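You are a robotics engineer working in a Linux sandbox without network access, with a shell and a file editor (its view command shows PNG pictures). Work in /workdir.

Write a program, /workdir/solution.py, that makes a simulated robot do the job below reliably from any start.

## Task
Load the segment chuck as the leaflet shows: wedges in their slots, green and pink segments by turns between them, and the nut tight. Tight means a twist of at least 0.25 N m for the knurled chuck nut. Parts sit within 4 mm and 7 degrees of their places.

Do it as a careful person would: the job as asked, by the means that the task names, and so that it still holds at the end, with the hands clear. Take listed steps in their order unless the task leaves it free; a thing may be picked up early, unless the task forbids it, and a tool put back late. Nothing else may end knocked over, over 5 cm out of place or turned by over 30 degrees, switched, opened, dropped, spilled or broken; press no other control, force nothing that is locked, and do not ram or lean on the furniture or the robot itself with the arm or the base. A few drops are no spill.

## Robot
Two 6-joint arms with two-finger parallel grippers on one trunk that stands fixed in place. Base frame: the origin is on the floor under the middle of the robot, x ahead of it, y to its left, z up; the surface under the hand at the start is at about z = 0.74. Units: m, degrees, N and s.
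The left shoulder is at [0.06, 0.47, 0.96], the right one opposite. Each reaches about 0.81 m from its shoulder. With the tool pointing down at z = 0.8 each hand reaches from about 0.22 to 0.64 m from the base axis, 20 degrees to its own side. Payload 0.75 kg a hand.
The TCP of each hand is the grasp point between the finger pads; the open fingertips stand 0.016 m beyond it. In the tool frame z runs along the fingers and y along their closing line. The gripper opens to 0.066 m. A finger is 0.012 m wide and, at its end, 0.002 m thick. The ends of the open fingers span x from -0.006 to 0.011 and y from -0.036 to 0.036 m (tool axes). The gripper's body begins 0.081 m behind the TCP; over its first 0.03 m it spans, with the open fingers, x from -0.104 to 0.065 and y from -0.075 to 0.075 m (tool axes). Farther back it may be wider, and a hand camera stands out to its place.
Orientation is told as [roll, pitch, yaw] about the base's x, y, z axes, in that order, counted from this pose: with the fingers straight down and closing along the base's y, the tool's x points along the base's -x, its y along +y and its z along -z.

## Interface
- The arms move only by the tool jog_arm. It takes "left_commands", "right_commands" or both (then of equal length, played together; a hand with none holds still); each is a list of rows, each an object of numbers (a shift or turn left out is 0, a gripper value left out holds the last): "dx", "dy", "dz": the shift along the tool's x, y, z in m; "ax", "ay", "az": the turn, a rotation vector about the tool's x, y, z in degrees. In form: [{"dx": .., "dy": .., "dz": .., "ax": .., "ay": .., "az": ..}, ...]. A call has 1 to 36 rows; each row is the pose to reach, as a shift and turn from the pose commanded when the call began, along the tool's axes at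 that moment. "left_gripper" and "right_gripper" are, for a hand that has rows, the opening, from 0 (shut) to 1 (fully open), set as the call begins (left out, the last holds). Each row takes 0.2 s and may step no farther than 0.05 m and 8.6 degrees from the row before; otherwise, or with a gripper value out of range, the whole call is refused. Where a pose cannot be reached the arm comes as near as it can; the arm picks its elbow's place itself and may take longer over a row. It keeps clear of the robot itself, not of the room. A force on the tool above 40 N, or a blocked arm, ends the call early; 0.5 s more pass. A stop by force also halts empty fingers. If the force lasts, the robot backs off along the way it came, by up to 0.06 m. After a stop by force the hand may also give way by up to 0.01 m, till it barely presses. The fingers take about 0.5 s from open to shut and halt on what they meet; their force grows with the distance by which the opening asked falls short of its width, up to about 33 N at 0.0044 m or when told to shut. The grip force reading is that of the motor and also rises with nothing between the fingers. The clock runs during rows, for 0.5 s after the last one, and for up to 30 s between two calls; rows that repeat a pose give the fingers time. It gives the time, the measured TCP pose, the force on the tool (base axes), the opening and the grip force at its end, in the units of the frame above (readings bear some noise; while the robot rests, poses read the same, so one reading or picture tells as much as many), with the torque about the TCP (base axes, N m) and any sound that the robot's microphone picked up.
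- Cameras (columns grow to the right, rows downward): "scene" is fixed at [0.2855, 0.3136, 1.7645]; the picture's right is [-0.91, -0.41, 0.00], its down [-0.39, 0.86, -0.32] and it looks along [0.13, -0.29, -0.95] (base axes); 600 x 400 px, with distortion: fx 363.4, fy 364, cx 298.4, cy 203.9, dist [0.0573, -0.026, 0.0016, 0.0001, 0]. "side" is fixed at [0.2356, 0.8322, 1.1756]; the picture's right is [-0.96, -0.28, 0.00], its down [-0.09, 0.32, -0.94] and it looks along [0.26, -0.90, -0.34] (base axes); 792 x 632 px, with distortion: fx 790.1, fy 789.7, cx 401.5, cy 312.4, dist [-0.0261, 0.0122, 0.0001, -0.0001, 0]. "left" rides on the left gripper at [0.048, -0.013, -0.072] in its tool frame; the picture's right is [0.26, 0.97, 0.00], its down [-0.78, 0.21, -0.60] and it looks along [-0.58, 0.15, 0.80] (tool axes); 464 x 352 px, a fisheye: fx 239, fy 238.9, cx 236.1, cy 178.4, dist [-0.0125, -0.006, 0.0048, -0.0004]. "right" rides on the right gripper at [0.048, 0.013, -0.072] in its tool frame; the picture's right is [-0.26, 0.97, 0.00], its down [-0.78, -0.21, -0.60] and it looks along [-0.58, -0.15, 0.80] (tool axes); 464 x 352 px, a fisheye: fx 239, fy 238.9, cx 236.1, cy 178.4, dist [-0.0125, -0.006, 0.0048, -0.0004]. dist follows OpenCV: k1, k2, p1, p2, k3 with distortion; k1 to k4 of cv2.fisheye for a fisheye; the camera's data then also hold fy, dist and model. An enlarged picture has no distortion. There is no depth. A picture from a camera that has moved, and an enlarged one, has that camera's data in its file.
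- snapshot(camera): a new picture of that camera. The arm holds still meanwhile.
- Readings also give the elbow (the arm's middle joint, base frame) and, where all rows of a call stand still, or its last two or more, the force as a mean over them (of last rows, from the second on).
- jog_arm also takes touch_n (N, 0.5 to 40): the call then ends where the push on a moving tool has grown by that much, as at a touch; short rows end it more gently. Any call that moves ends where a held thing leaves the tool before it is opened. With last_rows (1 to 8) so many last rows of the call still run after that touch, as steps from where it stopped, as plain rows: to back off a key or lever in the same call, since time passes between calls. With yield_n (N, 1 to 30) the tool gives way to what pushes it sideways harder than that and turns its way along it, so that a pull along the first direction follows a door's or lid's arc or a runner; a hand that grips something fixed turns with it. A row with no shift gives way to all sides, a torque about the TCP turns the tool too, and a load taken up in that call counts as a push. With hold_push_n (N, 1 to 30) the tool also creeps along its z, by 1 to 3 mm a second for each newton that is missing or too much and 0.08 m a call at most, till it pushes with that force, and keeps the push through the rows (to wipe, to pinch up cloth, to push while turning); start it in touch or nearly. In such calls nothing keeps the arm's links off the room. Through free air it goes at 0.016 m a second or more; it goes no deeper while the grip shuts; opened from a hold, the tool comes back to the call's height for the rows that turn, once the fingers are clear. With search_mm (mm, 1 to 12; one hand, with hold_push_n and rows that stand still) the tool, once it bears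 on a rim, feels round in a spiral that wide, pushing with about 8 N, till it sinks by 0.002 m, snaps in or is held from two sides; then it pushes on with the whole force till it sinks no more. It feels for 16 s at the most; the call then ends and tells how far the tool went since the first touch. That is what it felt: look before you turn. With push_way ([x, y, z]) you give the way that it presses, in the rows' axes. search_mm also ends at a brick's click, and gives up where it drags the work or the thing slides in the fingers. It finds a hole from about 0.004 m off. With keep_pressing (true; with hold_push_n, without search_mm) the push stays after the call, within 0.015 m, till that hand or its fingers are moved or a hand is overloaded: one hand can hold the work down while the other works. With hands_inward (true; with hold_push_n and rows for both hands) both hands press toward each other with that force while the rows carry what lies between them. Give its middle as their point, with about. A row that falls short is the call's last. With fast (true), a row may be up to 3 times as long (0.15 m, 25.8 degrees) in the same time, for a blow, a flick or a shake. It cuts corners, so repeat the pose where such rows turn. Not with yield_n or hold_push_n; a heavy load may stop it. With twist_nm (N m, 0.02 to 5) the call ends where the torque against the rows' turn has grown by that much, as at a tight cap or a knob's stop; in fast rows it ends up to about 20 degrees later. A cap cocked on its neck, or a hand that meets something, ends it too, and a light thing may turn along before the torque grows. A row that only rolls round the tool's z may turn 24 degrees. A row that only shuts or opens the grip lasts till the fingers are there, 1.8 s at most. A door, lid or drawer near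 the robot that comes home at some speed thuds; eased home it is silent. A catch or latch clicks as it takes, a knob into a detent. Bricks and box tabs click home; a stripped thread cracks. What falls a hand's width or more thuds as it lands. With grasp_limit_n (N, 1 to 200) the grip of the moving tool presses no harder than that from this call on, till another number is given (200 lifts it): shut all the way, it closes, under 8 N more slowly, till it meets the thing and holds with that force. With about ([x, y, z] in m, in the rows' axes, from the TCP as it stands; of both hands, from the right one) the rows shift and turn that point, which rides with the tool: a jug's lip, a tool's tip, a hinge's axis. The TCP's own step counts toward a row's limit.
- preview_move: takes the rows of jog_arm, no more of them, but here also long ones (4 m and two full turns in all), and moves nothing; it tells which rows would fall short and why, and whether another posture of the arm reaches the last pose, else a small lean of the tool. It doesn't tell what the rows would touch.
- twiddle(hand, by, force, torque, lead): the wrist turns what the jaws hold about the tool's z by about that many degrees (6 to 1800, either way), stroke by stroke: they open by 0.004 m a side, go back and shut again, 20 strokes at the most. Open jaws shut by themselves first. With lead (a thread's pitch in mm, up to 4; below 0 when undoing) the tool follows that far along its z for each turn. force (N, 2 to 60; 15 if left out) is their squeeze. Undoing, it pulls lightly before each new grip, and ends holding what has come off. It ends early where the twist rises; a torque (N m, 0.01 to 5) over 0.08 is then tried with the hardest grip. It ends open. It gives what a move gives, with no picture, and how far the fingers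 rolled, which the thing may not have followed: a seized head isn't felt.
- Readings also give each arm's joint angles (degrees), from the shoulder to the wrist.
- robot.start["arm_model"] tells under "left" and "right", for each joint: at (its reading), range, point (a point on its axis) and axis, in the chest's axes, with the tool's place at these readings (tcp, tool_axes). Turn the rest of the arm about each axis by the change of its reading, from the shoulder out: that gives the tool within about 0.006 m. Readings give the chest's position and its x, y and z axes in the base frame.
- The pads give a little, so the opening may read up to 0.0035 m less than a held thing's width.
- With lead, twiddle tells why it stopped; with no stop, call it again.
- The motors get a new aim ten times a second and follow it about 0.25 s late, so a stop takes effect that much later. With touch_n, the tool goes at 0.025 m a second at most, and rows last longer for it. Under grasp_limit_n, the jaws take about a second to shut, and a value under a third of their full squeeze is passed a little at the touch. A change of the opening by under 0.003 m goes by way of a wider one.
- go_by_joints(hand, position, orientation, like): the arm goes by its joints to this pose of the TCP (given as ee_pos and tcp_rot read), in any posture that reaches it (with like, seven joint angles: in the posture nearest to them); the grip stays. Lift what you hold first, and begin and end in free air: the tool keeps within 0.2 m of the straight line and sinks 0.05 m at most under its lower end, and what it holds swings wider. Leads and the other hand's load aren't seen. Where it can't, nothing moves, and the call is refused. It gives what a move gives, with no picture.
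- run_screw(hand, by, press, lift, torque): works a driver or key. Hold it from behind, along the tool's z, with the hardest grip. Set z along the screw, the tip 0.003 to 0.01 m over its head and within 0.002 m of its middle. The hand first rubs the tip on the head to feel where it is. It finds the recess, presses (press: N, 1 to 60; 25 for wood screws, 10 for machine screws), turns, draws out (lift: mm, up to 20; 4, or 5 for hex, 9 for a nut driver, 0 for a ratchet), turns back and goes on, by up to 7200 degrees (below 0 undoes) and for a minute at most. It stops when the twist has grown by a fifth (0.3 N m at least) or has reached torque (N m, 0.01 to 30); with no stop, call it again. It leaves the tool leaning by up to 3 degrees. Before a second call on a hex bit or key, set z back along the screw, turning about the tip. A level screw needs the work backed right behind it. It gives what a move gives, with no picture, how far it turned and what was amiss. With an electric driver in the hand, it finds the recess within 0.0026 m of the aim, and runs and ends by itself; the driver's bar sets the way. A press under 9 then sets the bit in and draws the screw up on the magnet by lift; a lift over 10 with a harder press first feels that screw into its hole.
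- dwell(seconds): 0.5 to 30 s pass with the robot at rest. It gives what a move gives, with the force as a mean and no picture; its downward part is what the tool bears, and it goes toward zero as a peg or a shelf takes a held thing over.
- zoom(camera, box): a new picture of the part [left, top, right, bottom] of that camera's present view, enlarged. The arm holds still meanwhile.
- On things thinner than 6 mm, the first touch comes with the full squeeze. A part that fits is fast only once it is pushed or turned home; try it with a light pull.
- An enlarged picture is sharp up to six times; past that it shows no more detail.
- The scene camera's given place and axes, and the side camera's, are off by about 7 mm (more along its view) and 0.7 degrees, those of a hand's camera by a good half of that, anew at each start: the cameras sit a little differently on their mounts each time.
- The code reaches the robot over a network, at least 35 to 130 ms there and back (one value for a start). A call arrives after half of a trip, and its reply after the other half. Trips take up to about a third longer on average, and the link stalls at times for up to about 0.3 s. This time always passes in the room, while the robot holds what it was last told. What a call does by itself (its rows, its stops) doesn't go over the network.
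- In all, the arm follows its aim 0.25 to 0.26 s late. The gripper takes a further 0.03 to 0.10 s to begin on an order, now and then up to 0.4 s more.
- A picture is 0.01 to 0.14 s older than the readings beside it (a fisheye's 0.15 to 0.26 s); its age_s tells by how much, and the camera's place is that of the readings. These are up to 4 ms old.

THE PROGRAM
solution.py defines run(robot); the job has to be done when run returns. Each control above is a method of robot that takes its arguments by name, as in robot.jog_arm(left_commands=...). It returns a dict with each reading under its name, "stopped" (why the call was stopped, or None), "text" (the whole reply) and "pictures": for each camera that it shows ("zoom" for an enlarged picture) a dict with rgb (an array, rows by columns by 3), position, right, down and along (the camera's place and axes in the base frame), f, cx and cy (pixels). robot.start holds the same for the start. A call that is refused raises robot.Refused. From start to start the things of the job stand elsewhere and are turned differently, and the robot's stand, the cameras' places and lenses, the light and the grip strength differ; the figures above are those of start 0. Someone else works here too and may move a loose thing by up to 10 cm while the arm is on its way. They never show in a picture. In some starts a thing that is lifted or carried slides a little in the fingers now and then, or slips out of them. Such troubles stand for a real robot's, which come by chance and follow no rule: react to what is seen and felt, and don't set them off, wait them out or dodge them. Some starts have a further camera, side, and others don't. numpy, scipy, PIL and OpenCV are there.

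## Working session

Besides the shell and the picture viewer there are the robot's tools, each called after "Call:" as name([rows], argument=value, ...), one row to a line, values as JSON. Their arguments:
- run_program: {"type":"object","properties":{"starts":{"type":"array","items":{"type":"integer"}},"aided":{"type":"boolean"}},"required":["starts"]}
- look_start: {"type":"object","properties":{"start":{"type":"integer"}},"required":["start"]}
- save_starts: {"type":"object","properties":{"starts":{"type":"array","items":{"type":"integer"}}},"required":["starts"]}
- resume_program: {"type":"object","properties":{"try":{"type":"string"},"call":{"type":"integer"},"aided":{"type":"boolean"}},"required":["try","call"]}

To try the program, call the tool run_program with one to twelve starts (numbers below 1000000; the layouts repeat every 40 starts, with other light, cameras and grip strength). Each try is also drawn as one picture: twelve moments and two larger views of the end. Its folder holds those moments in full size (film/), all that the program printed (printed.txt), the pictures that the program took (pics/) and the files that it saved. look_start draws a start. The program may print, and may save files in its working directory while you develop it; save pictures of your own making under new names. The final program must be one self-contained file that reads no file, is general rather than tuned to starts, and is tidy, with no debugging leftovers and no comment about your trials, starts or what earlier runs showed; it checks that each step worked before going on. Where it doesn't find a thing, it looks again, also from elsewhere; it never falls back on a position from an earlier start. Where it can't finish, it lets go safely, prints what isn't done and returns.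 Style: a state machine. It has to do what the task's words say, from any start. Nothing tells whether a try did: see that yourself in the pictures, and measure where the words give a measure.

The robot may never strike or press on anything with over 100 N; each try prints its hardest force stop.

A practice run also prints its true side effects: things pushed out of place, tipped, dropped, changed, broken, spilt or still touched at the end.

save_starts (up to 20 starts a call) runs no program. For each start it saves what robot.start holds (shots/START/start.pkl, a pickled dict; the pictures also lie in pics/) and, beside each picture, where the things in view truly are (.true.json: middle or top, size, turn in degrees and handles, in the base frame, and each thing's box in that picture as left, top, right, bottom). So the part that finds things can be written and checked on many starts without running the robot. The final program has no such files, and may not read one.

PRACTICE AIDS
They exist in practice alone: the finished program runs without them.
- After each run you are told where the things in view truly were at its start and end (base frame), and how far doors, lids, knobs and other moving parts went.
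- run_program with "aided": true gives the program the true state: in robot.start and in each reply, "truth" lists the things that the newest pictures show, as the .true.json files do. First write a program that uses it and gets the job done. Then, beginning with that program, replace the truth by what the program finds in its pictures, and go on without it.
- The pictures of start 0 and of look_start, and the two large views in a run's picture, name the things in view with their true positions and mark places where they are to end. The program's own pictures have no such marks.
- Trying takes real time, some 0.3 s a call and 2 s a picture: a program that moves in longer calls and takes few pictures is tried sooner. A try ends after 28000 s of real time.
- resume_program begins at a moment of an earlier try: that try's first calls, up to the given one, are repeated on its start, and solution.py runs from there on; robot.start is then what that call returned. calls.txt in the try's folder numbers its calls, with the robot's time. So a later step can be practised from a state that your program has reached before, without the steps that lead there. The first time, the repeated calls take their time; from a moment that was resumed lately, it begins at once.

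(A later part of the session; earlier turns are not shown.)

View /workdir/tmp/m.png

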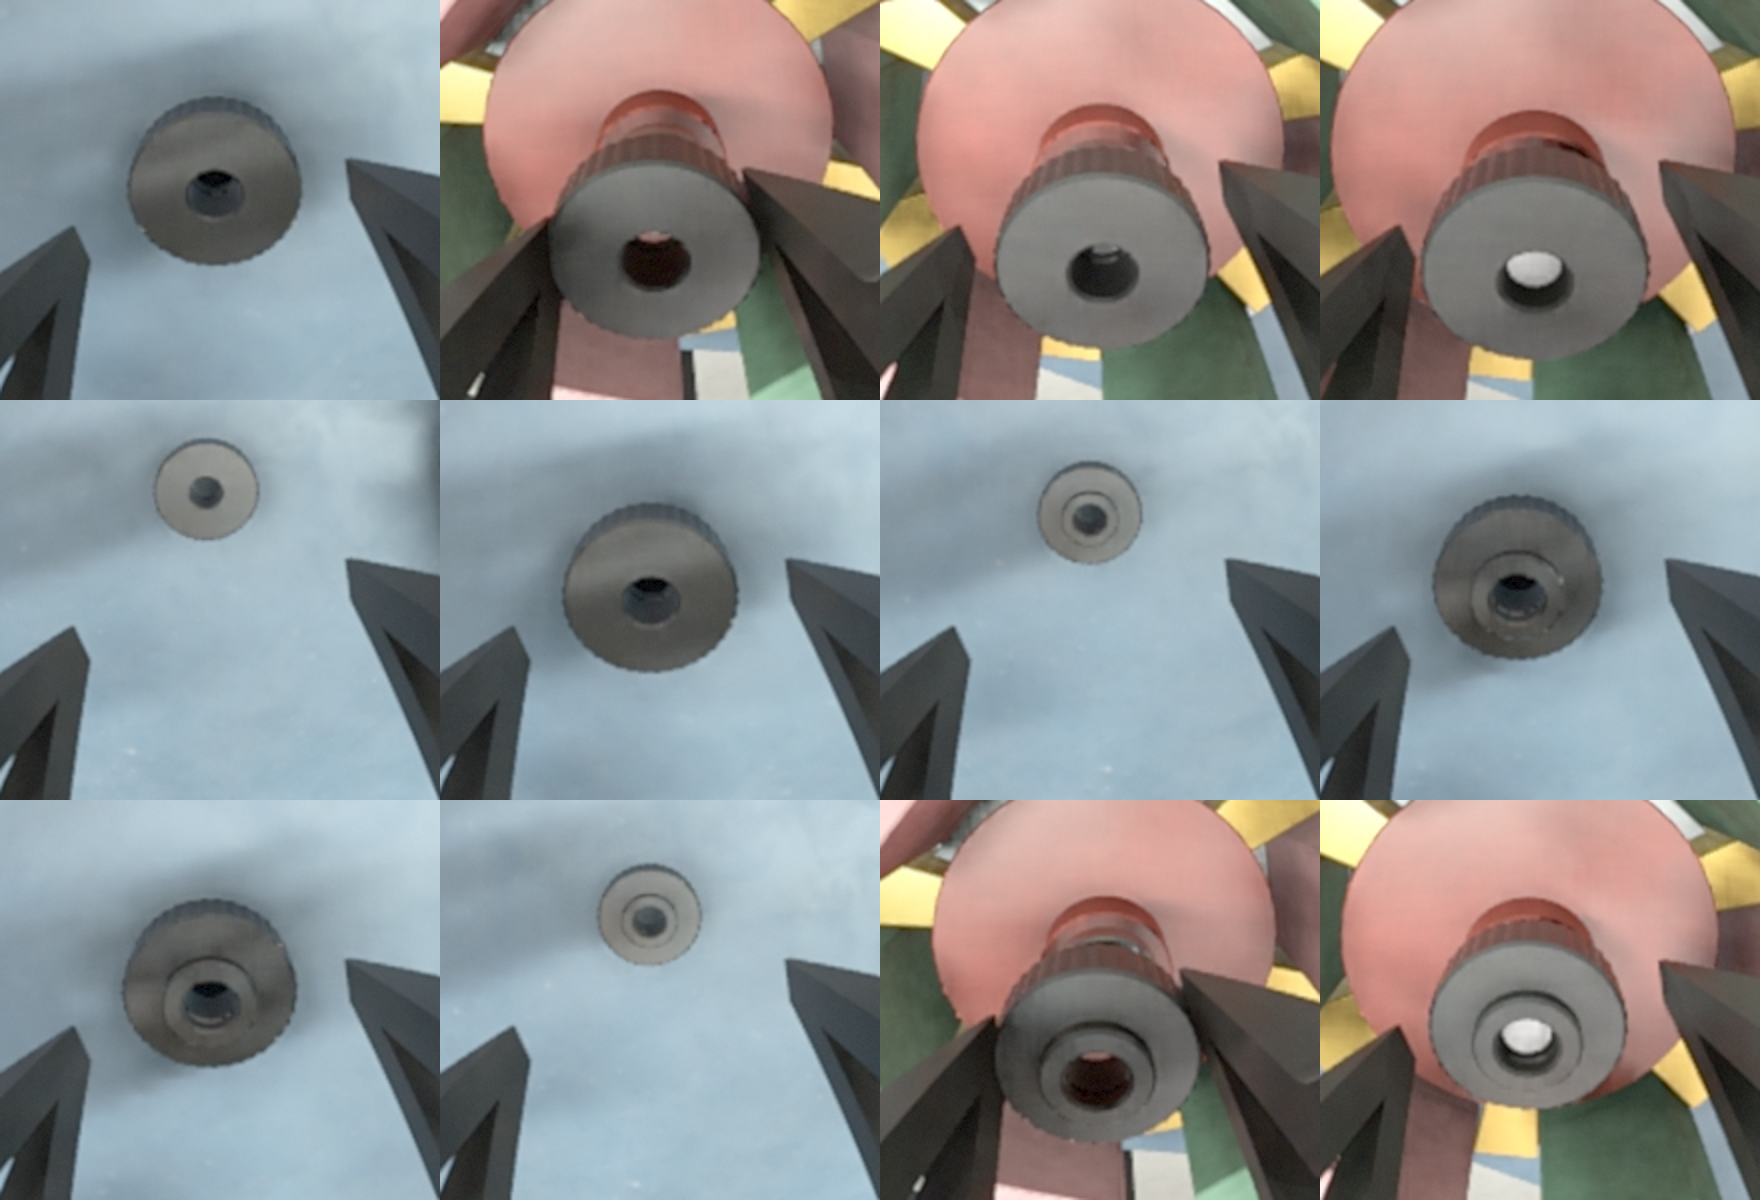

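```bash
cd /workdir && cat src/h_plan.py
```

```text
# ---------------------------------------------------------------- planning

PAD = np.array([0.003, 0.0, 0.013])     # the point of the tool that goes to a grip's contact point
SEGMENT_GRIPS = [(X, 0.026, [(0, 0, 66, 0), (0, 0, 56, 0.6), (0, 9, 66, 1), (0, -9, 66, 1), (0, 0, 42, 2)]),
                 (Y, 0.064, [(6, 0, 66, 9), (2, 0, 45, 9), (6, 0, 22, 16)])]
AROUND = [heading(np.array(angle * DEG)) for angle in range(0, 180, 15)]

# For each kind: closing axis, width along it, and contact points (mm) with what each costs.
GRIPS = {
    "wedge": [(Y, 0.022, [(3, 0, 18.5, 0), (3, 0, 22, 0.4), (-6, 0, 21, 1.5), (12, 0, 21, 1.5), (3, 0, 12, 0.3)]),
              (X, 0.051, [(0, 0, 14, 2), (0, 0, 20, 2.2), (0, 3.5, 15, 4), (0, -3.5, 15, 4)]),
              (UP, 0.030, [(5, 0, 15, 0), (16, 0, 15, 1.5), (-10, 0, 15, 1.5)])],
    "green": SEGMENT_GRIPS,
    "pink": SEGMENT_GRIPS,
    "plate": [(axis, 0.038, [(0, 0, 14, 0), (0, 0, 17, 0.3)]) for axis in AROUND],
    "collar": [(axis, 0.030, [(0, 0, 4.8, 0), (0, 0, 6.3, 0.5), (0, 0, 7.5, 1)]) for axis in AROUND],
    "nut": [(axis, 0.0424, [(0, 0, 9, 0)]) for axis in AROUND],
    "chuck": [(axis, 0.008, [(*axis[:2] * radius, 26, 0) for radius in (96, -96)]) for axis in AROUND],
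}
SKEWS = [(yaw, tilt) for yaw in (-24, -12, 0, 12, 24) for tilt in (-20, -10, 0, 10, 20) if yaw or tilt]
MOST_LEAN = 56 * DEG
RELAY_COST, LYING_COST, WRONG_END_COST = 9.0, 100.0, 145.0
PUSH = 0.05                             # how far the fingers go to push a part into the open
UPRIGHT_REACH = 0.545                   # within this of its shoulder a hand can stand upright over the nut
MOST_LEVER = 0.44                       # a pull that passes farther from the shoulder bends the arm too much
NEAREST = 0.345                         # a hand that pulls the chuck nearer would meet the robot's stand

Grasps = namedtuple("Grasps", "tools widths costs contacts")
Pick = namedtuple("Pick", "cost arm part tool width place")


@lru_cache(None)
def all_grasps(kind):
    """Tool poses in the part's frame."""
    found = []
    pad = PAD * (0, 0, 1) if kind == "nut" else PAD
    for axis, width, contacts in GRIPS[kind]:
        for (*contact, cost), angle, flip in itertools.product(contacts, np.arange(0, 360, 8) * DEG, (1, -1)):
            z = rot(axis * angle) @ (X if axis is UP else -UP)
            R = np.c_[np.cross(axis * flip, z), axis * flip, z]
            found.append((pose(np.array(contact) * MM - R @ pad, R), width, cost, np.array(contact) * MM))
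    return Grasps(*map(np.array, zip(*found)))


def subset(grasps, keep):
    return Grasps(*(column[keep] for column in grasps))


def grasps_from_above(kind, T):
    """The grasps of a part at this pose that come from above and close about level."""
    grasps = all_grasps(kind)
    heights = T[2, :3] @ grasps.tools[:, :3, :3]
    return subset(grasps, (heights[:, 2] < -np.cos(MOST_LEAN)) & (abs(heights[:, 1]) < 0.6))


def skewed(grasps, T):
    """Grasps a little askew to the part's faces; they reach farther but only serve to fetch it nearer."""
    grasps = subset(grasps, (grasps.costs < 0.5) & (grasps.widths < 0.031))
    found = []
    for (tool, width, cost, contact), (yaw, tilt) in itertools.product(zip(*grasps), SKEWS):
        R = rot(T[2, :3] * yaw * DEG) @ rot(np.cross(T[2, :3], tool[:3, 1]) * tilt * DEG)
        found.append((pose(contact - R @ contact, R) @ tool, width + 0.012, 4 + (abs(yaw) + abs(tilt)) / 4, contact))
    return [Grasps(*map(np.array, zip(*found)))] if found else []


def squared(kind, hold):
    """A hold after the fingers have turned the part's faces square to them."""
    if kind in ROUND:
        return hold
    closing = hold[:3, 1]
    axis = max((X, -X, Y, -Y, UP, -UP), key=lambda axis: axis @ closing)
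    R = Rotation.align_vectors([axis], [closing])[0].as_matrix()
    return pose(apply(hold, PAD) - R @ hold[:3, :3] @ PAD, R @ hold[:3, :3])


def effort(arm, tools):
    """The cost of these tool poses for the arm, obstacles aside."""
    lean = np.arccos(np.clip(-tools[..., 2, 2], -1, 1))
    return arm.strain(tools) + np.where(lean < MOST_LEAN + 8 * DEG, (lean / (28 * DEG)) ** 2, np.inf)


def opening(width):
    return np.minimum(width + 0.018, OPEN)


def with_crowding(costs, tools, gaps, obstacles, own=None):
    """The costs, raised where the hand would come close to something."""
    costs = costs.astype(float)
    gaps = np.broadcast_to(gaps, costs.shape)
    for gap in np.unique(gaps):
        test = np.isfinite(costs) & (gaps == gap)
        if test.any():
            points = hand_points(gap)
            free, height = clearance(tools[test], points, obstacles, 0.02)
            fits = (free > 1.5 * MM) & (height > 1.2 * MM)
            if own is not None:
                fits &= clearance(tools[test], points, [own], 0.002)[0] > 0.5 * MM
            costs[test] += np.where(fits, 3 * np.exp(-abs(free) / (4 * MM)), np.inf)
    return costs


def taking_costs(bench, arm, part, grasps):
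    tools = part.T @ grasps.tools
    return with_crowding(grasps.costs + effort(arm, tools) + bench.shyness(tools), tools, opening(grasps.widths),
                         bench.obstacles(part), part)


def place_poses(bench, place):
    """The poses that a part may have at the place."""
    T = bench.place_pose(place)
    turns = np.arange(0, 360, 15) * DEG if place[0] in ROUND else [0]
    return np.array([T @ pose(R=rot(UP * turn)) for turn in turns])


def seating_costs(bench, arm, place, holds, widths):
    """For each hold (tool pose in the part's frame), the least cost of seating, and the part's pose for it."""
    poses = place_poses(bench, place)
    tools = poses[:, None] @ holds
    rise = PLACES[place].hover - PLACES[place].pose[2, 3]
    costs = effort(arm, tools) + arm.strain(shifted(tools, UP * rise))
    if place[0] == "nut":
        costs += np.where(tools[..., 2, 2] < -np.cos(4 * DEG), 1 + arm.solve(tools)[0][..., 5] / np.pi, np.inf) * 3
    best = costs.argmin(0), np.arange(len(holds))
    obstacles = [body for body in bench.obstacles() if place[0] not in ROUND or body.kind in ("green", "pink")]
    return with_crowding(costs[best], tools[best], widths + 0.008, obstacles), poses[best[0]]


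class Staging:
    """Poses for a part on free stretches of the table, and what it costs to bring it on from each.

    As a last resort it is laid down where there is room to stand it up.
    """

    def __init__(self, bench, arms, part):
        self.bench, self.part = bench, part
        spots = grid((0.21, 0.42, 0), 0.03) + (0.45, 0, TABLE_Z)
        room = bench.room(spots + UP * 0.01, part) - norm(part.shape.corners[:, :2]).max()
        spots, room = spots[room > 0.022], room[room > 0.022]
        far = np.array([norm((spots - arm.chain.shoulder)[:, :2]) for arm in arms])
        awkward = (np.maximum(abs(far - 0.4) - 0.06, 0) / 0.05) ** 2
        roomy = np.argsort(awkward - 60 * np.minimum(room, 0.12))[:, :4].ravel()
        yaws = [0] if part.kind in ROUND else np.arange(0, 360, 20) * DEG
        sides = [pose(UP * height - R @ part.shape.middle, R) for R, height in resting(part.kind) if R[2, 2] < 0.9]
        stands = np.array([flat_pose(x, y, yaw) for x, y, _ in spots for yaw in yaws])
        lies = np.reshape([shifted(T, spots[i]) for i in roomy for T in sides], (-1, 4, 4))
        self.poses = np.r_[stands, lies]
        self.cramp = np.r_[np.repeat(3 * np.exp(-room / 0.025), len(yaws)),
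                           np.repeat(10 * np.exp(-room[roomy] / 0.05), len(sides))]
        detours = awkward.min(0) if bench.lane else 40 + 100 * norm(spots - bench.chuck.T[:3, 3])
        self.dead_ends = np.r_[np.repeat(detours, len(yaws)), np.full(len(lies), 2 * LYING_COST)]
        grasps = self.grasps = grasps_from_above(part.kind, pose())
        alone = part.at(flat_pose(0, 0))
        taking = with_crowding(grasps.costs, alone.T @ grasps.tools, opening(grasps.widths), [], alone)
        self.onward = np.full((len(arms), len(self.poses), len(taking)), np.inf)
        for arm, onward in zip(arms, self.onward):
            if not bench.lane:
                costs = taking + np.min([seating_costs(bench, arm, place, grasps.tools, grasps.widths)[0]
                                         for place in bench.free_places(part.kind)], 0)
                best = np.argsort(costs)[:80]
                onward[:len(stands), best] = effort(arm, stands[:, None] @ grasps.tools[best]) + costs[best]
            tools = lies[:, None] @ grasps.tools
            usable = (tools[..., 2, 2] < -np.cos(MOST_LEAN - 4 * DEG)) & (abs(tools[..., 2, 1]) < 0.3)
            onward[len(stands):] = np.where(usable, LYING_COST + 2 * effort(arm, tools) + taking, np.inf)
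        self.values = np.minimum(self.dead_ends, self.onward.min((0, 2)))
        self.unchecked = set(range(len(self.poses)))

    def value(self, i):
        """The cost of going on from one pose, now with a view to what stands round it."""
        if i in self.unchecked:
            self.unchecked.remove(i)
            self.values[i] = self.dead_ends[i]
            for costs in self.onward[:, i]:
                best = np.argsort(costs)[:16]
                tools, gaps = self.poses[i] @ self.grasps.tools[best], opening(self.grasps.widths[best])
                crowded = with_crowding(costs[best], tools, gaps, self.bench.obstacles(self.part))
                self.values[i] = min(self.values[i], crowded.min())
        return self.values[i]

    def best(self, arm, hold, width, limit=np.inf):
        """The least cost, under a limit, of setting the part down in this hold and going on, and the pose for it."""
        tools = self.poses @ hold
        distances = norm((self.poses - self.part.T)[:, :2, 3])
        costs = self.cramp + effort(arm, tools) + self.bench.shyness(tools) + 3 * distances
        found = np.inf, None
        for i in np.argsort(costs + self.values)[:200]:
            if costs[i] + self.values[i] < min(limit, found[0]):
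                cost = with_crowding(costs[[i]], tools[[i]], width + 0.012, self.bench.obstacles(self.part))[0]
                if np.isfinite(cost) and cost + self.value(i) < found[0]:
                    found = cost + self.value(i), self.poses[i]
        return found


def cheapest(picks):
    return min((pick for pick in picks if pick and np.isfinite(pick.cost)), key=lambda pick: pick.cost, default=None)


def direct_picks(bench, arms, parts, places):
    """The cheapest pick for each pair of a part and a place."""
    picks = {}
    upright = grasps_from_above(parts[0].kind, pose())
    for arm in arms:
        seating = [seating_costs(bench, arm, place, upright.tools, upright.widths)[0] for place in places]
        useful = np.isfinite(seating).any(0)
        if not useful.any():
            continue
        grasps = subset(upright, useful)
        for i, part in enumerate(parts):
            level = abs(grasps.tools[:, :3, 1] @ part.T[2, :3]) < 0.3
            taking = np.where(level, taking_costs(bench, arm, part, grasps), np.inf)
            for j, place in enumerate(places):
                costs = taking + seating[j][useful]
                best = costs.argmin()
                if costs[best] < (picks[i, j].cost if (i, j) in picks else np.inf):
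                    picks[i, j] = Pick(costs[best], arm, part, grasps.tools[best], grasps.widths[best], place)
    return picks


def relay_pick(bench, arms, part):
    """The cheapest pick that brings the part to a better spot on the table."""
    staging = Staging(bench, arms, part)
    square = grasps_from_above(part.kind, part.T)
    best = Pick(np.inf, *[None] * 5)
    for grasps in [square] + skewed(square, part.T):
        sideways = grasps.tools[:, 2, 2] > -np.cos(MOST_LEAN + 8 * DEG)
        for arm in arms if best.cost > 30 else []:
            taking = taking_costs(bench, arm, part, grasps) + RELAY_COST
            for i in np.argsort(taking + LYING_COST * sideways)[:24]:
                if taking[i] + LYING_COST * sideways[i] < best.cost:
                    hold, width = grasps.tools[i], grasps.widths[i]
                    onward = staging.best(arm, squared(part.kind, hold), width, best.cost - taking[i])[0]
                    best = cheapest([best, Pick(taking[i] + onward, arm, part, hold, width, None)]) or best
    return cheapest([best])


def stray_pick(bench, arms, part):
    """The same for a part that has fallen. One that is alike at both ends had best stand on its old foot again:
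    that is the end which needs the lesser turn from its last known pose, and lies nearer to where it stood.
    """
    poses, before = [part.T], bench.handled
    if part.kind not in ("plate", "nut"):
        poses.append(part.T @ pose(UP * HEIGHT[part.kind], rot(X * np.pi)))
    likeness = np.zeros(len(poses))
    if before and before.kind == part.kind and part.kind not in ROUND:
        fall = (part.middle - before.middle) * (1, 1, 0)
        fall /= max(norm(fall), 0.06)
        likeness = np.array([(before.T * T)[:3, :3].sum() / 2 + T[:3, 2] @ fall for T in poses])
    found = []
    for T, doubt in zip(poses, np.minimum(likeness.max() - likeness, 1)):
        part.T = T
        pick = relay_pick(bench, arms, part)
        found.append((pick.cost + WRONG_END_COST * doubt if pick else np.inf, pick, T))
    _, pick, part.T = min(found, key=lambda option: option[0])
    return pick


def clearing_pick(bench, arms, kind):
    """A pick that makes room round a part that cannot be got at, if need be by taking out a segment beside it."""
    for part in (part for part in bench.loose if part.kind == kind):
        bench.lane = [Body("chuck", flat_pose(*part.middle[:2]))]
        near = [other for other in bench.loose if other is not part and norm(other.middle - part.middle) < 0.13]
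        near += [other for (name, _), other in bench.seated.items()
                 if name == "pocket" and norm(other.middle - part.middle) < 0.06]
        pick = cheapest(relay_pick(bench, arms, other) for other in near)
        if pick:
            return pick
    return None


def push_pick(bench, arms, part):
    """The pose beside a part on the table, which no grasp fits, from which the fingers push it into the open."""
    outline = apply(part.T, part.shape.edges[:, :3])
    if outline[:, 2].min() > TABLE_Z + 0.008:
        return None
    axes = np.array([rot(UP * yaw * DEG) @ rot(Y * lean * DEG) * (-1, 1, -1)
                     for yaw in range(0, 360, 30) for lean in (0, -25, 25, -50, 50)])
    hands = (hand_points(opening(0)) - PAD) @ axes.transpose(0, 2, 1)
    heights = TABLE_Z + 0.006 - hands[..., 2].min(1)
    low = hands[..., 2] + heights[:, None] < outline[:, 2].max()
    picks = []
    for way in heading(np.arange(0, 360, 15) * DEG):
        rooms = [bench.room(outline + way * PUSH * share, part).min() for share in np.linspace(0, 1, 5)]
        if min(rooms) < min(rooms[0] - 2 * MM, 5 * MM):
            continue
        back = ((part.middle - outline) @ way).max() + np.where(low, hands @ way, 0).max(1) + 0.005
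        pads = part.middle * (1, 1, 0) - np.outer(back, way) + np.outer(heights, UP)
        tools = np.array([pose(pad - R @ PAD, R) for pad, R in zip(pads, axes)])
        for arm in arms:
            far = norm((part.middle + way * PUSH - arm.chain.shoulder)[:2])
            costs = 12 * np.exp(-rooms[-1] / 0.03) + 40 * abs(far - 0.4) + effort(arm, tools) + bench.shyness(tools)
            for later in (tools, shifted(tools, way * PUSH / 2), shifted(tools, way * PUSH)):
                costs = with_crowding(costs + arm.strain(later), later, opening(0), bench.obstacles(part))
            picks.append(Pick(costs.min(), arm, part, inverse(part.T) @ tools[costs.argmin()], 0.0, None))
    return cheapest(picks)


def plan_pick(bench, arms, kind):
    """The next pick: parts are matched to places so that few need to be set down on the way."""
    parts = [part for part in bench.loose if part.kind == kind and bench.stands_free(part)]
    if not parts:
        return None
    places = bench.free_places(kind)
    picks = direct_picks(bench, arms, parts, places)
    costs = np.full((len(parts), len(places)), 2 * RELAY_COST)
    for pair, pick in picks.items():
        costs[pair] = min(pick.cost, costs[pair])
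    choices = [slice(0, 6, 2), slice(1, 6, 2)] if kind == "green" and len(places) == 6 else [slice(None)]
    matches = [list(zip(rows, np.arange(len(places))[choice][columns]))
               for choice in choices for rows, columns in [linear_sum_assignment(costs[:, choice])]]
    pair = min(min(matches, key=lambda match: sum(costs[p] for p in match)), key=lambda p: costs[p])
    options = [picks.get(pair)]
    if costs[pair] >= 1.5 * RELAY_COST:
        options += list(picks.values()) + [relay_pick(bench, arms, part) for part in parts]
    return cheapest(options)


def drag_pick(bench, arms, spot, in_way):
    """The grasp of the rim, on its leading side, that serves both where the chuck stands and where it is to go."""
    chuck = bench.chuck
    way = spot - chuck.T[:3, 3]
    grasps = grasps_from_above("chuck", chuck.T)
    ahead = unit(grasps.contacts * (1, 1, 0)) @ (unit(way) @ chuck.T[:3, :3])
    grasps, ahead = subset(grasps, ahead > 0.9), ahead[ahead > 0.9]
    tools = chuck.T @ grasps.tools
    obstacles = [body for body in bench.obstacles(chuck) if body not in in_way]
    picks = []
    for arm in arms:
        lever = abs(np.cross(chuck.T[:3, 3] - arm.chain.shoulder, unit(way))[2])
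        costs = 40 * (1 - ahead) + bench.shyness(tools) + ((lever / 0.25) ** 2 if lever < MOST_LEVER else np.inf)
        costs = with_crowding(costs + effort(arm, tools), tools, opening(0.008), obstacles, chuck)
        for later in (shifted(tools, way / 2), shifted(tools, way)):
            costs = with_crowding(costs + arm.strain(later), later, opening(0.008), obstacles)
        picks.append(Pick(costs.min(), arm, chuck, grasps.tools[costs.argmin()], 0.008, None))
    return cheapest(picks)


def plan_drag(bench, arms):
    """Where to slide the empty chuck so that both arms reach into it, the pick for it, and the parts in the way."""
    here = bench.chuck.T[:3, 3]
    spots = here + grid((0.32, 0.24, 0), 0.01)
    spots = spots[spots[:, 0] > min(max(bench.edge + CHUCK_RADIUS - 0.022, NEAREST), here[0] - MM)]
    far = np.array([norm((spots - arm.chain.shoulder)[:, :2]) for arm in arms])
    costs = (np.maximum(far - 0.53, 0) ** 2).sum(0) / 0.05 ** 2 + 3 * norm(spots - here)
    costs += (np.maximum(bench.edge + CHUCK_RADIUS - spots[:, 0], 0) / 0.018) ** 2
    for nut in (part for part in bench.loose if part.kind == "nut"):
        nearer = np.argmin([norm(nut.middle - arm.chain.shoulder) for arm in arms])
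        costs += (np.maximum(far[nearer] - UPRIGHT_REACH, 0) / 0.015) ** 2
    lanes = here + (spots - here) * np.linspace(0.08, 1, 12)[:, None, None]
    gaps = np.array([norm(lanes[..., None, :2] - apply(part.T, part.shape.corners)[::2, :2]).min(-1)
                     for part in bench.loose]) - CHUCK_RADIUS
    blocked = gaps.min(1) < 0.014
    costs += np.where(blocked, 2.5, 3 * np.exp(-abs(gaps[:, -1]) / 0.012)).sum(0)
    costs += np.where(bench.leaflet.distance(spots + UP * 0.005) > CHUCK_RADIUS + 0.02, 0, np.inf)
    ways, lengths = unit(spots - here), norm(spots - here)
    while np.isfinite(costs.min()) and lengths[costs.argmin()] > 0.025:
        best = costs.argmin()
        in_way = [part for part, stands in zip(bench.loose, blocked[:, best]) if stands]
        pick = drag_pick(bench, arms, spots[best], in_way)
        if pick:
            return spots[best], pick, in_way
        costs[(ways @ ways[best] > np.cos(3 * DEG)) & (lengths > lengths[best] - 0.02)] = np.inf
    return None, None, []


def route(arm, bench, goal):
    """Poses that lead up and across to over the goal. An empty hand passes over all things, a part goes low."""
    start = arm.tool
    points = hand_points(arm.gap)
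    if arm.load:
        points = np.r_[points, apply(arm.load.T, arm.load.shape.edges[::3, :3])]
    lowest = TABLE_Z + (0.02 if arm.load else 0.118)
    floors = [T[2, 3] + max(0, lowest - apply(T, points)[:, 2].min()) for T in (start, goal)]
    found = []
    for rise in np.arange(0, 0.2, 0.015):
        ends = [shifted(T, UP * (max(floor, min(floors) + rise) - T[2, 3])) for T, floor in zip((start, goal), floors)]
        across = np.array([arm.true_pose(q) for q in arm.line(*ends, 0.02)])
        free, low = clearance(across, points, bench.obstacles(), 0.02)
        found.append((min(free.min(), low.min()), ends))
        if found[-1][0] > 0.014:
            break
    above, over = max(found, key=lambda option: option[0])[1]
    return [above, over] if above[2, 3] > start[2, 3] + MM else [over]
```

```bash
cd /workdir && cat src/i_find.py
```

```text
# ---------------------------------------------------------------- finding things by colour and outline

# For each colour: its hue, how narrowly that is taken, and the least strength that counts.
HUES = {"brass": (-80 * DEG, 1.4, 0.07), "green": (-152 * DEG, 1.2, 0.08), "red": (20 * DEG, 0.9, 0.04),
        "table": (145 * DEG, 1.4, 0.0)}
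COLOUR = {"wedge": "brass", "green": "green", "pink": "red", "plate": "red",
          "chuck": "grey", "collar": "grey", "nut": "grey"}
FOUND = 0.62                            # the share of its edges that a new find must show
CLEAR = 0.72                            # the same for a seated part to be beyond doubt
SLIDING = (10 * MM, 10 * MM, 0.5 * MM), (0.5 * DEG, 0.5 * DEG, 10 * DEG)
TUMBLING = 12 * MM, 12 * DEG

Find = namedtuple("Find", "merit support body")


def top_view(robot):
    """The table from straight above, a millimetre a pixel, put together from enlarged scene pictures."""
    height, width = robot.start["pictures"]["scene"]["rgb"].shape[:2]
    rows, columns = np.mgrid[:880, :1360]
    points = np.dstack([1.0 - rows * MM, 0.68 - columns * MM, np.full(rows.shape, TABLE_Z)])
    colours, weights = 0.0, 1e-6
    for corner in itertools.product((0, 0.325, 0.65), repeat=2):
        box = np.r_[corner, np.add(corner, 0.35)] * (width, height, width, height)
        view = View(robot.zoom(camera="scene", box=[round(side) for side in box.tolist()])["pictures"]["zoom"])
        pixels = view.project(apply(inverse(view.told), points))
        weight = np.clip(np.minimum(pixels, view.size - 1 - pixels).min(-1), 0, 30)[..., None]
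        colours, weights = colours + sample(view.rgb, pixels, cv2.INTER_CUBIC) * weight, weights + weight
    eye = view.told[:3, 3]
    return View({"rgb": (colours / weights).astype(np.uint8), "f": (eye[2] - TABLE_Z) / MM, "cx": (0.68 - eye[1]) / MM,
                 "cy": (1.0 - eye[0]) / MM, "position": eye, "right": -Y, "down": -X, "along": -UP})


def local_mean(image, mask):
    sums = [cv2.blur(np.float32(values), (401, 401)) for values in (image * mask, mask)]
    return (sums[0] + 0.05 * sums[0].mean() / (sums[1].mean() + 1e-6)) / (sums[1] + 0.05)


def tumbled(kind):
    """Like resting, for a part that has fallen into the chuck, where it may lean any way."""
    if kind in ROUND:
        downs = [rot(Y * tilt) @ -UP for tilt in np.arange(0, 91, 18) * DEG]
    else:
        downs = [heading(np.array(k * 2.4)) * np.sqrt(1 - z * z) - UP * z for k, z in enumerate(np.linspace(1, 0, 40))]
    return [(R, 0.03 + 0.6 * SHAPES[kind].radius) for down in downs for R in turns_with(down, kind)]


def caught(body):
    """The two ways that a part may lean in its place, with one end on a ledge."""
    middle = body.shape.middle
    return [body.at(body.T @ pose(middle + UP * 0.006, rot(Y * tilt)) @ pose(-middle)) for tilt in (-0.25, 0.25)]


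class Sight:
    """One picture, whose pixels vote by their colour for each kind of thing until a found thing covers them."""

    def __init__(self, view, camera):
        self.view, self.camera = view, camera
        rgb = cv2.GaussianBlur(view.rgb.astype(np.float32), (0, 0), 1.0)
        red, green, blue = np.log(rgb + 6).transpose(2, 0, 1)
        glare = np.clip(rgb.max(-1) / 40 - 5, 0, 1)
        depths = {}
        for colour, (hue, narrowness, least) in HUES.items():
            along = (red - green + 1j * (blue - green)) * np.complex64(np.exp(-1j * hue))
            depths[colour] = (along.real - narrowness * abs(along.imag)) * (1 + glare) - least
        cloth = depths.pop("table")
        plain = cloth > 0.6 * np.percentile(cloth, 85)
        light = green - local_mean(green, plain)
        likeness = cloth / np.maximum(local_mean(cloth, plain), 0.05)
        things = np.clip(3 - 5 * likeness + 5 * np.maximum(light - 0.15, 0), -1, 1)
        bare = cv2.morphologyEx(np.uint8((things < 0) & (light > -0.7)), cv2.MORPH_OPEN, np.ones((9, 9)))
        patches = cv2.connectedComponents(bare)[1]
        areas = np.bincount(patches.ravel()) * (np.arange(patches.max() + 1) > 0)
        self.table = (areas > 0.2 * areas.max())[patches]
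        self.ground = self.hull([np.argwhere(self.table)[:, ::-1]])
        self.basin = np.zeros_like(self.ground)
        colours = {colour: np.clip(depth / 0.04, -1, 1) for colour, depth in depths.items()}
        coloured = np.max(list(colours.values()), 0)
        least = np.maximum(np.where(coloured > 0, -0.2, -1), glare * (things > 0) - 1).astype(np.float32)
        self.votes = {colour: np.maximum(votes, least) for colour, votes in colours.items()}
        self.votes["grey"] = np.minimum(things, -np.minimum(coloured, 0.2)) * self.ground
        self.votes["any"] = things * self.ground
        pixels = np.dstack(np.meshgrid(*map(np.arange, view.size)))
        self.silence(~(view.shows(pixels, -1) & view.rgb.any(-1)), self.votes)
        for rider in view.riders:
            self.cover(rider.at(camera @ rider.T))

    def hull(self, point_sets, size=None):
        mask = np.zeros((self.view.size if size is None else size)[::-1], np.float32)
        for points in filter(len, point_sets):
            cv2.fillConvexPoly(mask, cv2.convexHull(points.round().astype(np.int32)), 1)
        return mask

    def pixels(self, points):
        return self.view.project(apply(inverse(self.camera), points))

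    def outlines(self, body):
        pieces = [solid[2] for solid in body.shape.solids] + body.shape.rim
        return [self.pixels(apply(body.T, corners)) for corners in pieces]

    def silence(self, mask, colours):
        for colour in colours:
            self.votes[colour][mask] = 0

    def cover(self, body, margin=3, spare=()):
        """Silences a found body's colour within its outline, though not where the spared bodies lie on it."""
        mask = cv2.dilate(self.hull(self.outlines(body)), np.ones((2 * margin + 1,) * 2))
        spared = cv2.erode(self.hull([piece for other in spare for piece in self.outlines(other)]), np.ones((7, 7)))
        self.silence(mask > spared, [COLOUR[body.kind]] if body.kind in COLOUR else self.votes)
        self.votes["grey"] = np.minimum(self.votes["grey"], 1 - mask / 2)   # a glaring face passes for grey

    def cover_known(self, bench):
        for body in bench.obstacles():
            self.cover(body, 10 if body is bench.leaflet else 3, bench.seated.values() if body is bench.chuck else ())
        self.basin = cv2.dilate(self.hull(self.outlines(bench.chuck) if bench.chuck else []), np.ones((41, 41)))
        self.ground = np.maximum(self.ground, self.basin)

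    def tally(self, body, others):
        """The sum of the votes within a body's outline, and the least that will do, as far as others hide it."""
        votes = self.votes[COLOUR[body.kind]][self.hull(self.outlines(body)) > 0]
        points = apply(body.T, body.shape.edges[:, :3])
        bare = unhidden(points, self.camera[:3, 3], [other for other in others if other.kind != "chuck"], body).mean()
        return votes.sum(), np.count_nonzero(votes) * max(0.5 * bare - 0.2, 0.03)

    def moved_to(self, body, pixel, height):
        return body.at(shifted(body.T, self.view.on_plane(self.camera, pixel, height) - body.middle))

    def slide(self, colour, body, reach):
        """The most votes that a body's outline gathers within so many of its sizes, and the body slid there."""
        outlines = self.outlines(body)
        low, high = np.concatenate(outlines).min(0), np.concatenate(outlines).max(0)
        scale = (high - low).max() / 64
        size, border = np.ceil((high - low) / scale).astype(int) + 1, round(64 * reach)
        window = cv2.warpAffine(self.votes[colour], np.c_[np.eye(2) * scale, low - border * scale],
                                (size + 2 * border).tolist(), flags=cv2.INTER_LINEAR | cv2.WARP_INVERSE_MAP)
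        stencil = self.hull([(outline - low) / scale for outline in outlines], size)
        _, most, _, place = cv2.minMaxLoc(cv2.matchTemplate(window, stencil, cv2.TM_CCORR))
        pixel = self.pixels(body.middle) + np.subtract(place, border) * scale
        return most * scale ** 2, self.moved_to(body, pixel, body.middle[2])

    def seeds(self, colour, radius):
        """Pixels in the thick of what is left of a colour, the best first."""
        size = radius * self.view.focus[0] / (self.camera[2, 3] - TABLE_Z)
        rest = self.ground.copy()
        while True:
            field = np.maximum(self.votes[colour], 0)
            for _ in range(2):
                field = cv2.blur(field, (round(2 * size),) * 2)
            _, most, _, seed = cv2.minMaxLoc(field * rest)
            if most < 0.3:
                return
            cv2.circle(rest, seed, round(2.5 * size), 0, -1)
            yield np.array(seed, float)

    def near_edge(self):
        """The x of the table's near edge, in a top view."""
        widths = self.table.sum(1)
        pixel = np.array([0, np.flatnonzero(widths >= 0.3 * widths.max()).max()])
        return self.view.on_plane(self.camera, pixel, TABLE_Z)[0]

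    def find_leaflet(self):
        bodies = [Body("leaflet", flat_pose(0.7, 0, yaw)) for yaw in np.arange(-45, 46, 3) * DEG]
        for reach in (0.8, 0.15, 0.08):
            counts, bodies = zip(*(self.slide("any", body, reach) for body in bodies))
        return bodies[np.argmax(counts)]

    def find_chuck(self, bench):
        """Looks for the chuck with the parts that it holds; tells whether it shows."""
        load = [part.at(inverse(bench.chuck.T) @ part.T) for part in bench.seated.values()]
        chuck = Body("chuck", flat_pose(0, 0, yaw_of(bench.chuck.T) if bench.chuck else 0))
        turns = np.arange(-180, 180, 6) * DEG if load else np.arange(-30, 30, 6) * DEG
        for seed in itertools.islice(self.seeds("any", 0.06), 3):
            chuck = self.moved_to(chuck, seed, chuck.middle[2])
            for reach in (0.4, 0.1):
                chuck = self.slide("any", chuck, reach)[1]
            poses = [chuck.T @ pose(R=rot(UP * turn)) for turn in turns]
            if load:
                agreement = [np.mean([self.votes_on_top(part.at(T @ part.T)) for part in load]) for T in poses]
                poses = [poses[np.argmax(agreement - 0.1 * abs(turns))]]
            support, T = max((self.fit_chuck(T, load) for T in poses), key=lambda found: found[0])
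            if support > SEEN:
                bench.move_chuck(T)
                return True
        return False

    def votes_on_top(self, part, others=()):
        top = part.shape.corners[part.shape.corners[:, 2] > HEIGHT[part.kind] - MM]
        points = apply(part.T, 0.7 * top + 0.3 * top.mean(0))
        votes = sample(self.votes[COLOUR[part.kind]], self.pixels(points)[None])[0]
        return (votes * unhidden(points, self.camera[:3, 3], others, part)).mean()

    def fit_chuck(self, T, load):
        back = inverse(self.camera)
        bodies = [Body("chuck", T)] + [part.at(T @ part.T) for part in load]
        room = spread((6 * MM, 6 * MM, 0), (0, 0, 5 * DEG), apply(back, T[:3, 3]), back[:3, :3])
        fit = fit_edges(self.view, self.camera, room, bodies, [FIXED] * len(bodies), reaches=WIDE_IN)
        return total(fit) / max(fit.counts.sum(), 60), self.camera @ inverse(fit.camera) @ T

    def seats(self, bench):
        """For each place in view, the share of its part's edges that is found."""
        parts = list(bench.seated.values())
        fit = fit_edges(self.view, self.camera, FIXED, parts, [SEATED_SPREAD] * len(parts),
                        [bench.chuck, *bench.loose], CLOSE_IN)
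        return {place: support * (self.votes_on_top(part, parts + bench.loose) > -0.5)
                for place, part, support, count in zip(bench.seated, parts, fit.support, fit.counts) if count >= 25}

    def guesses(self, kind, seed, lies):
        """The few unlike poses at which a part's outline best covers the colour round a seed."""
        slid = [self.slide(COLOUR[kind], self.moved_to(Body(kind, pose(R=R)), seed, TABLE_Z + height), 0.45)
                for R, height in lies]
        bodies = []
        for _, body in sorted(slid, key=lambda found: -found[0]):
            if len(bodies) < 4 + len(lies) // 80 and all(norm(difference(body.T, other.T)[3:]) > 25 * DEG
                                                         for other in bodies):
                bodies.append(self.slide(COLOUR[kind], body, 0.1)[1])
        return bodies


def try_guess(sights, bench, body, freedom):
    """Fits a guess to the first picture and holds it against the others; it must also rest on something."""
    gathered, edges, supports = 0.0, 0, []
    for i, sight in enumerate(sights):
        room = spread(*freedom, body.shape.middle, body.T[:3, :3].T) / (8 if i else 1)
        fit = fit_edges(sight.view, sight.camera, FIXED, [body], [room], bench.bodies(),
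                        STEP_DOWN if i else (9, 9) + WIDE_IN)
        votes, least = sight.tally(fit.bodies[0], bench.bodies())
        if fit.counts[0] >= 15:
            body = fit.bodies[0]
            gathered, edges = gathered + votes, edges + fit.counts[0]
            supports.append(fit.support[0] if votes > least else 0)
    points = apply(body.T, np.r_[body.shape.corners, body.shape.edges[:, :3]])
    gap = min([points[:, 2].min() - TABLE_Z] + [other.distance(points).min() for other in bench.bodies()])
    support = np.mean(supports) if edges >= 40 and min(supports) > SEEN and abs(gap) < 7 * MM else 0
    return Find(gathered * support ** 3, support, body)


def find_parts(sights, bench, least=FOUND):
    """Adds the missing parts that these pictures show to the bench; gives the points that want a closer look.

    One picture will do for a part that stands on the table; any other is taken only from two.
    """
    for sight in sights:
        sight.cover_known(bench)
    hints = []
    for kind, first in itertools.product(("plate", "green", "pink", "wedge", "green", "nut", "collar"), sights):
        order = sorted(sights, key=lambda sight: sight is not first)
        for seed in itertools.islice(first.seeds(COLOUR[kind], 0.35 * SHAPES[kind].radius), 6 + bench.missing()[kind]):
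            if not bench.missing()[kind]:
                break
            groups = [(first.guesses(kind, seed, resting(kind)), SLIDING, 1.15)]
            if len(sights) > 1 and first.basin[int(seed[1]), int(seed[0])]:
                placed = sorted((Body(kind, bench.place_pose(place)) for place in bench.free_places(kind)),
                                key=lambda body: norm(first.pixels(body.middle) - seed))
                groups += [(placed[:1], SLIDING, 1.2), (sum(map(caught, placed[:1]), []), TUMBLING, 1.1),
                           (first.guesses(kind, seed, resting(kind, LEVELS.get(kind, FLOOR))), SLIDING, 1.15),
                           (first.guesses(kind, seed, tumbled(kind)), TUMBLING, 1.0)]
            find = max(((try_guess(order, bench, body, freedom), favour) for bodies, freedom, favour in groups
                        for body in bodies), key=lambda pair: pair[0].merit * pair[1])[0]
            if find.support > least and (len(sights) > 1 or bench.stands_free(find.body)):
                bench.add(find.body)
                for sight in sights:
                    sight.cover(find.body)
            else:
                hints.append((kind, first.view.on_plane(first.camera, seed, TABLE_Z + 0.03)))
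    points = []
    for kind, point in hints:
        if bench.missing()[kind] and all(norm(point - other) > 0.07 for other in points):
            points.append(point)
    return points


def review_seats(shots, bench):
    """Seeks a pose that fits better for each seated part that shows poorly, for it may lean or have been knocked."""
    seats = [Sight(*shot).seats(bench) for shot in shots]
    for place, part in list(bench.seated.items()):
        supports = [seen[place] for seen in seats if place in seen]
        if supports and np.mean(supports) < CLEAR and not bench.missing():
            del bench.seated[place]
            find_parts([Sight(*shot) for shot in shots], bench, max(FOUND, np.mean(supports) + 0.08))
            if bench.missing() and max(supports) > SEEN:
                bench.seated[place] = part
```

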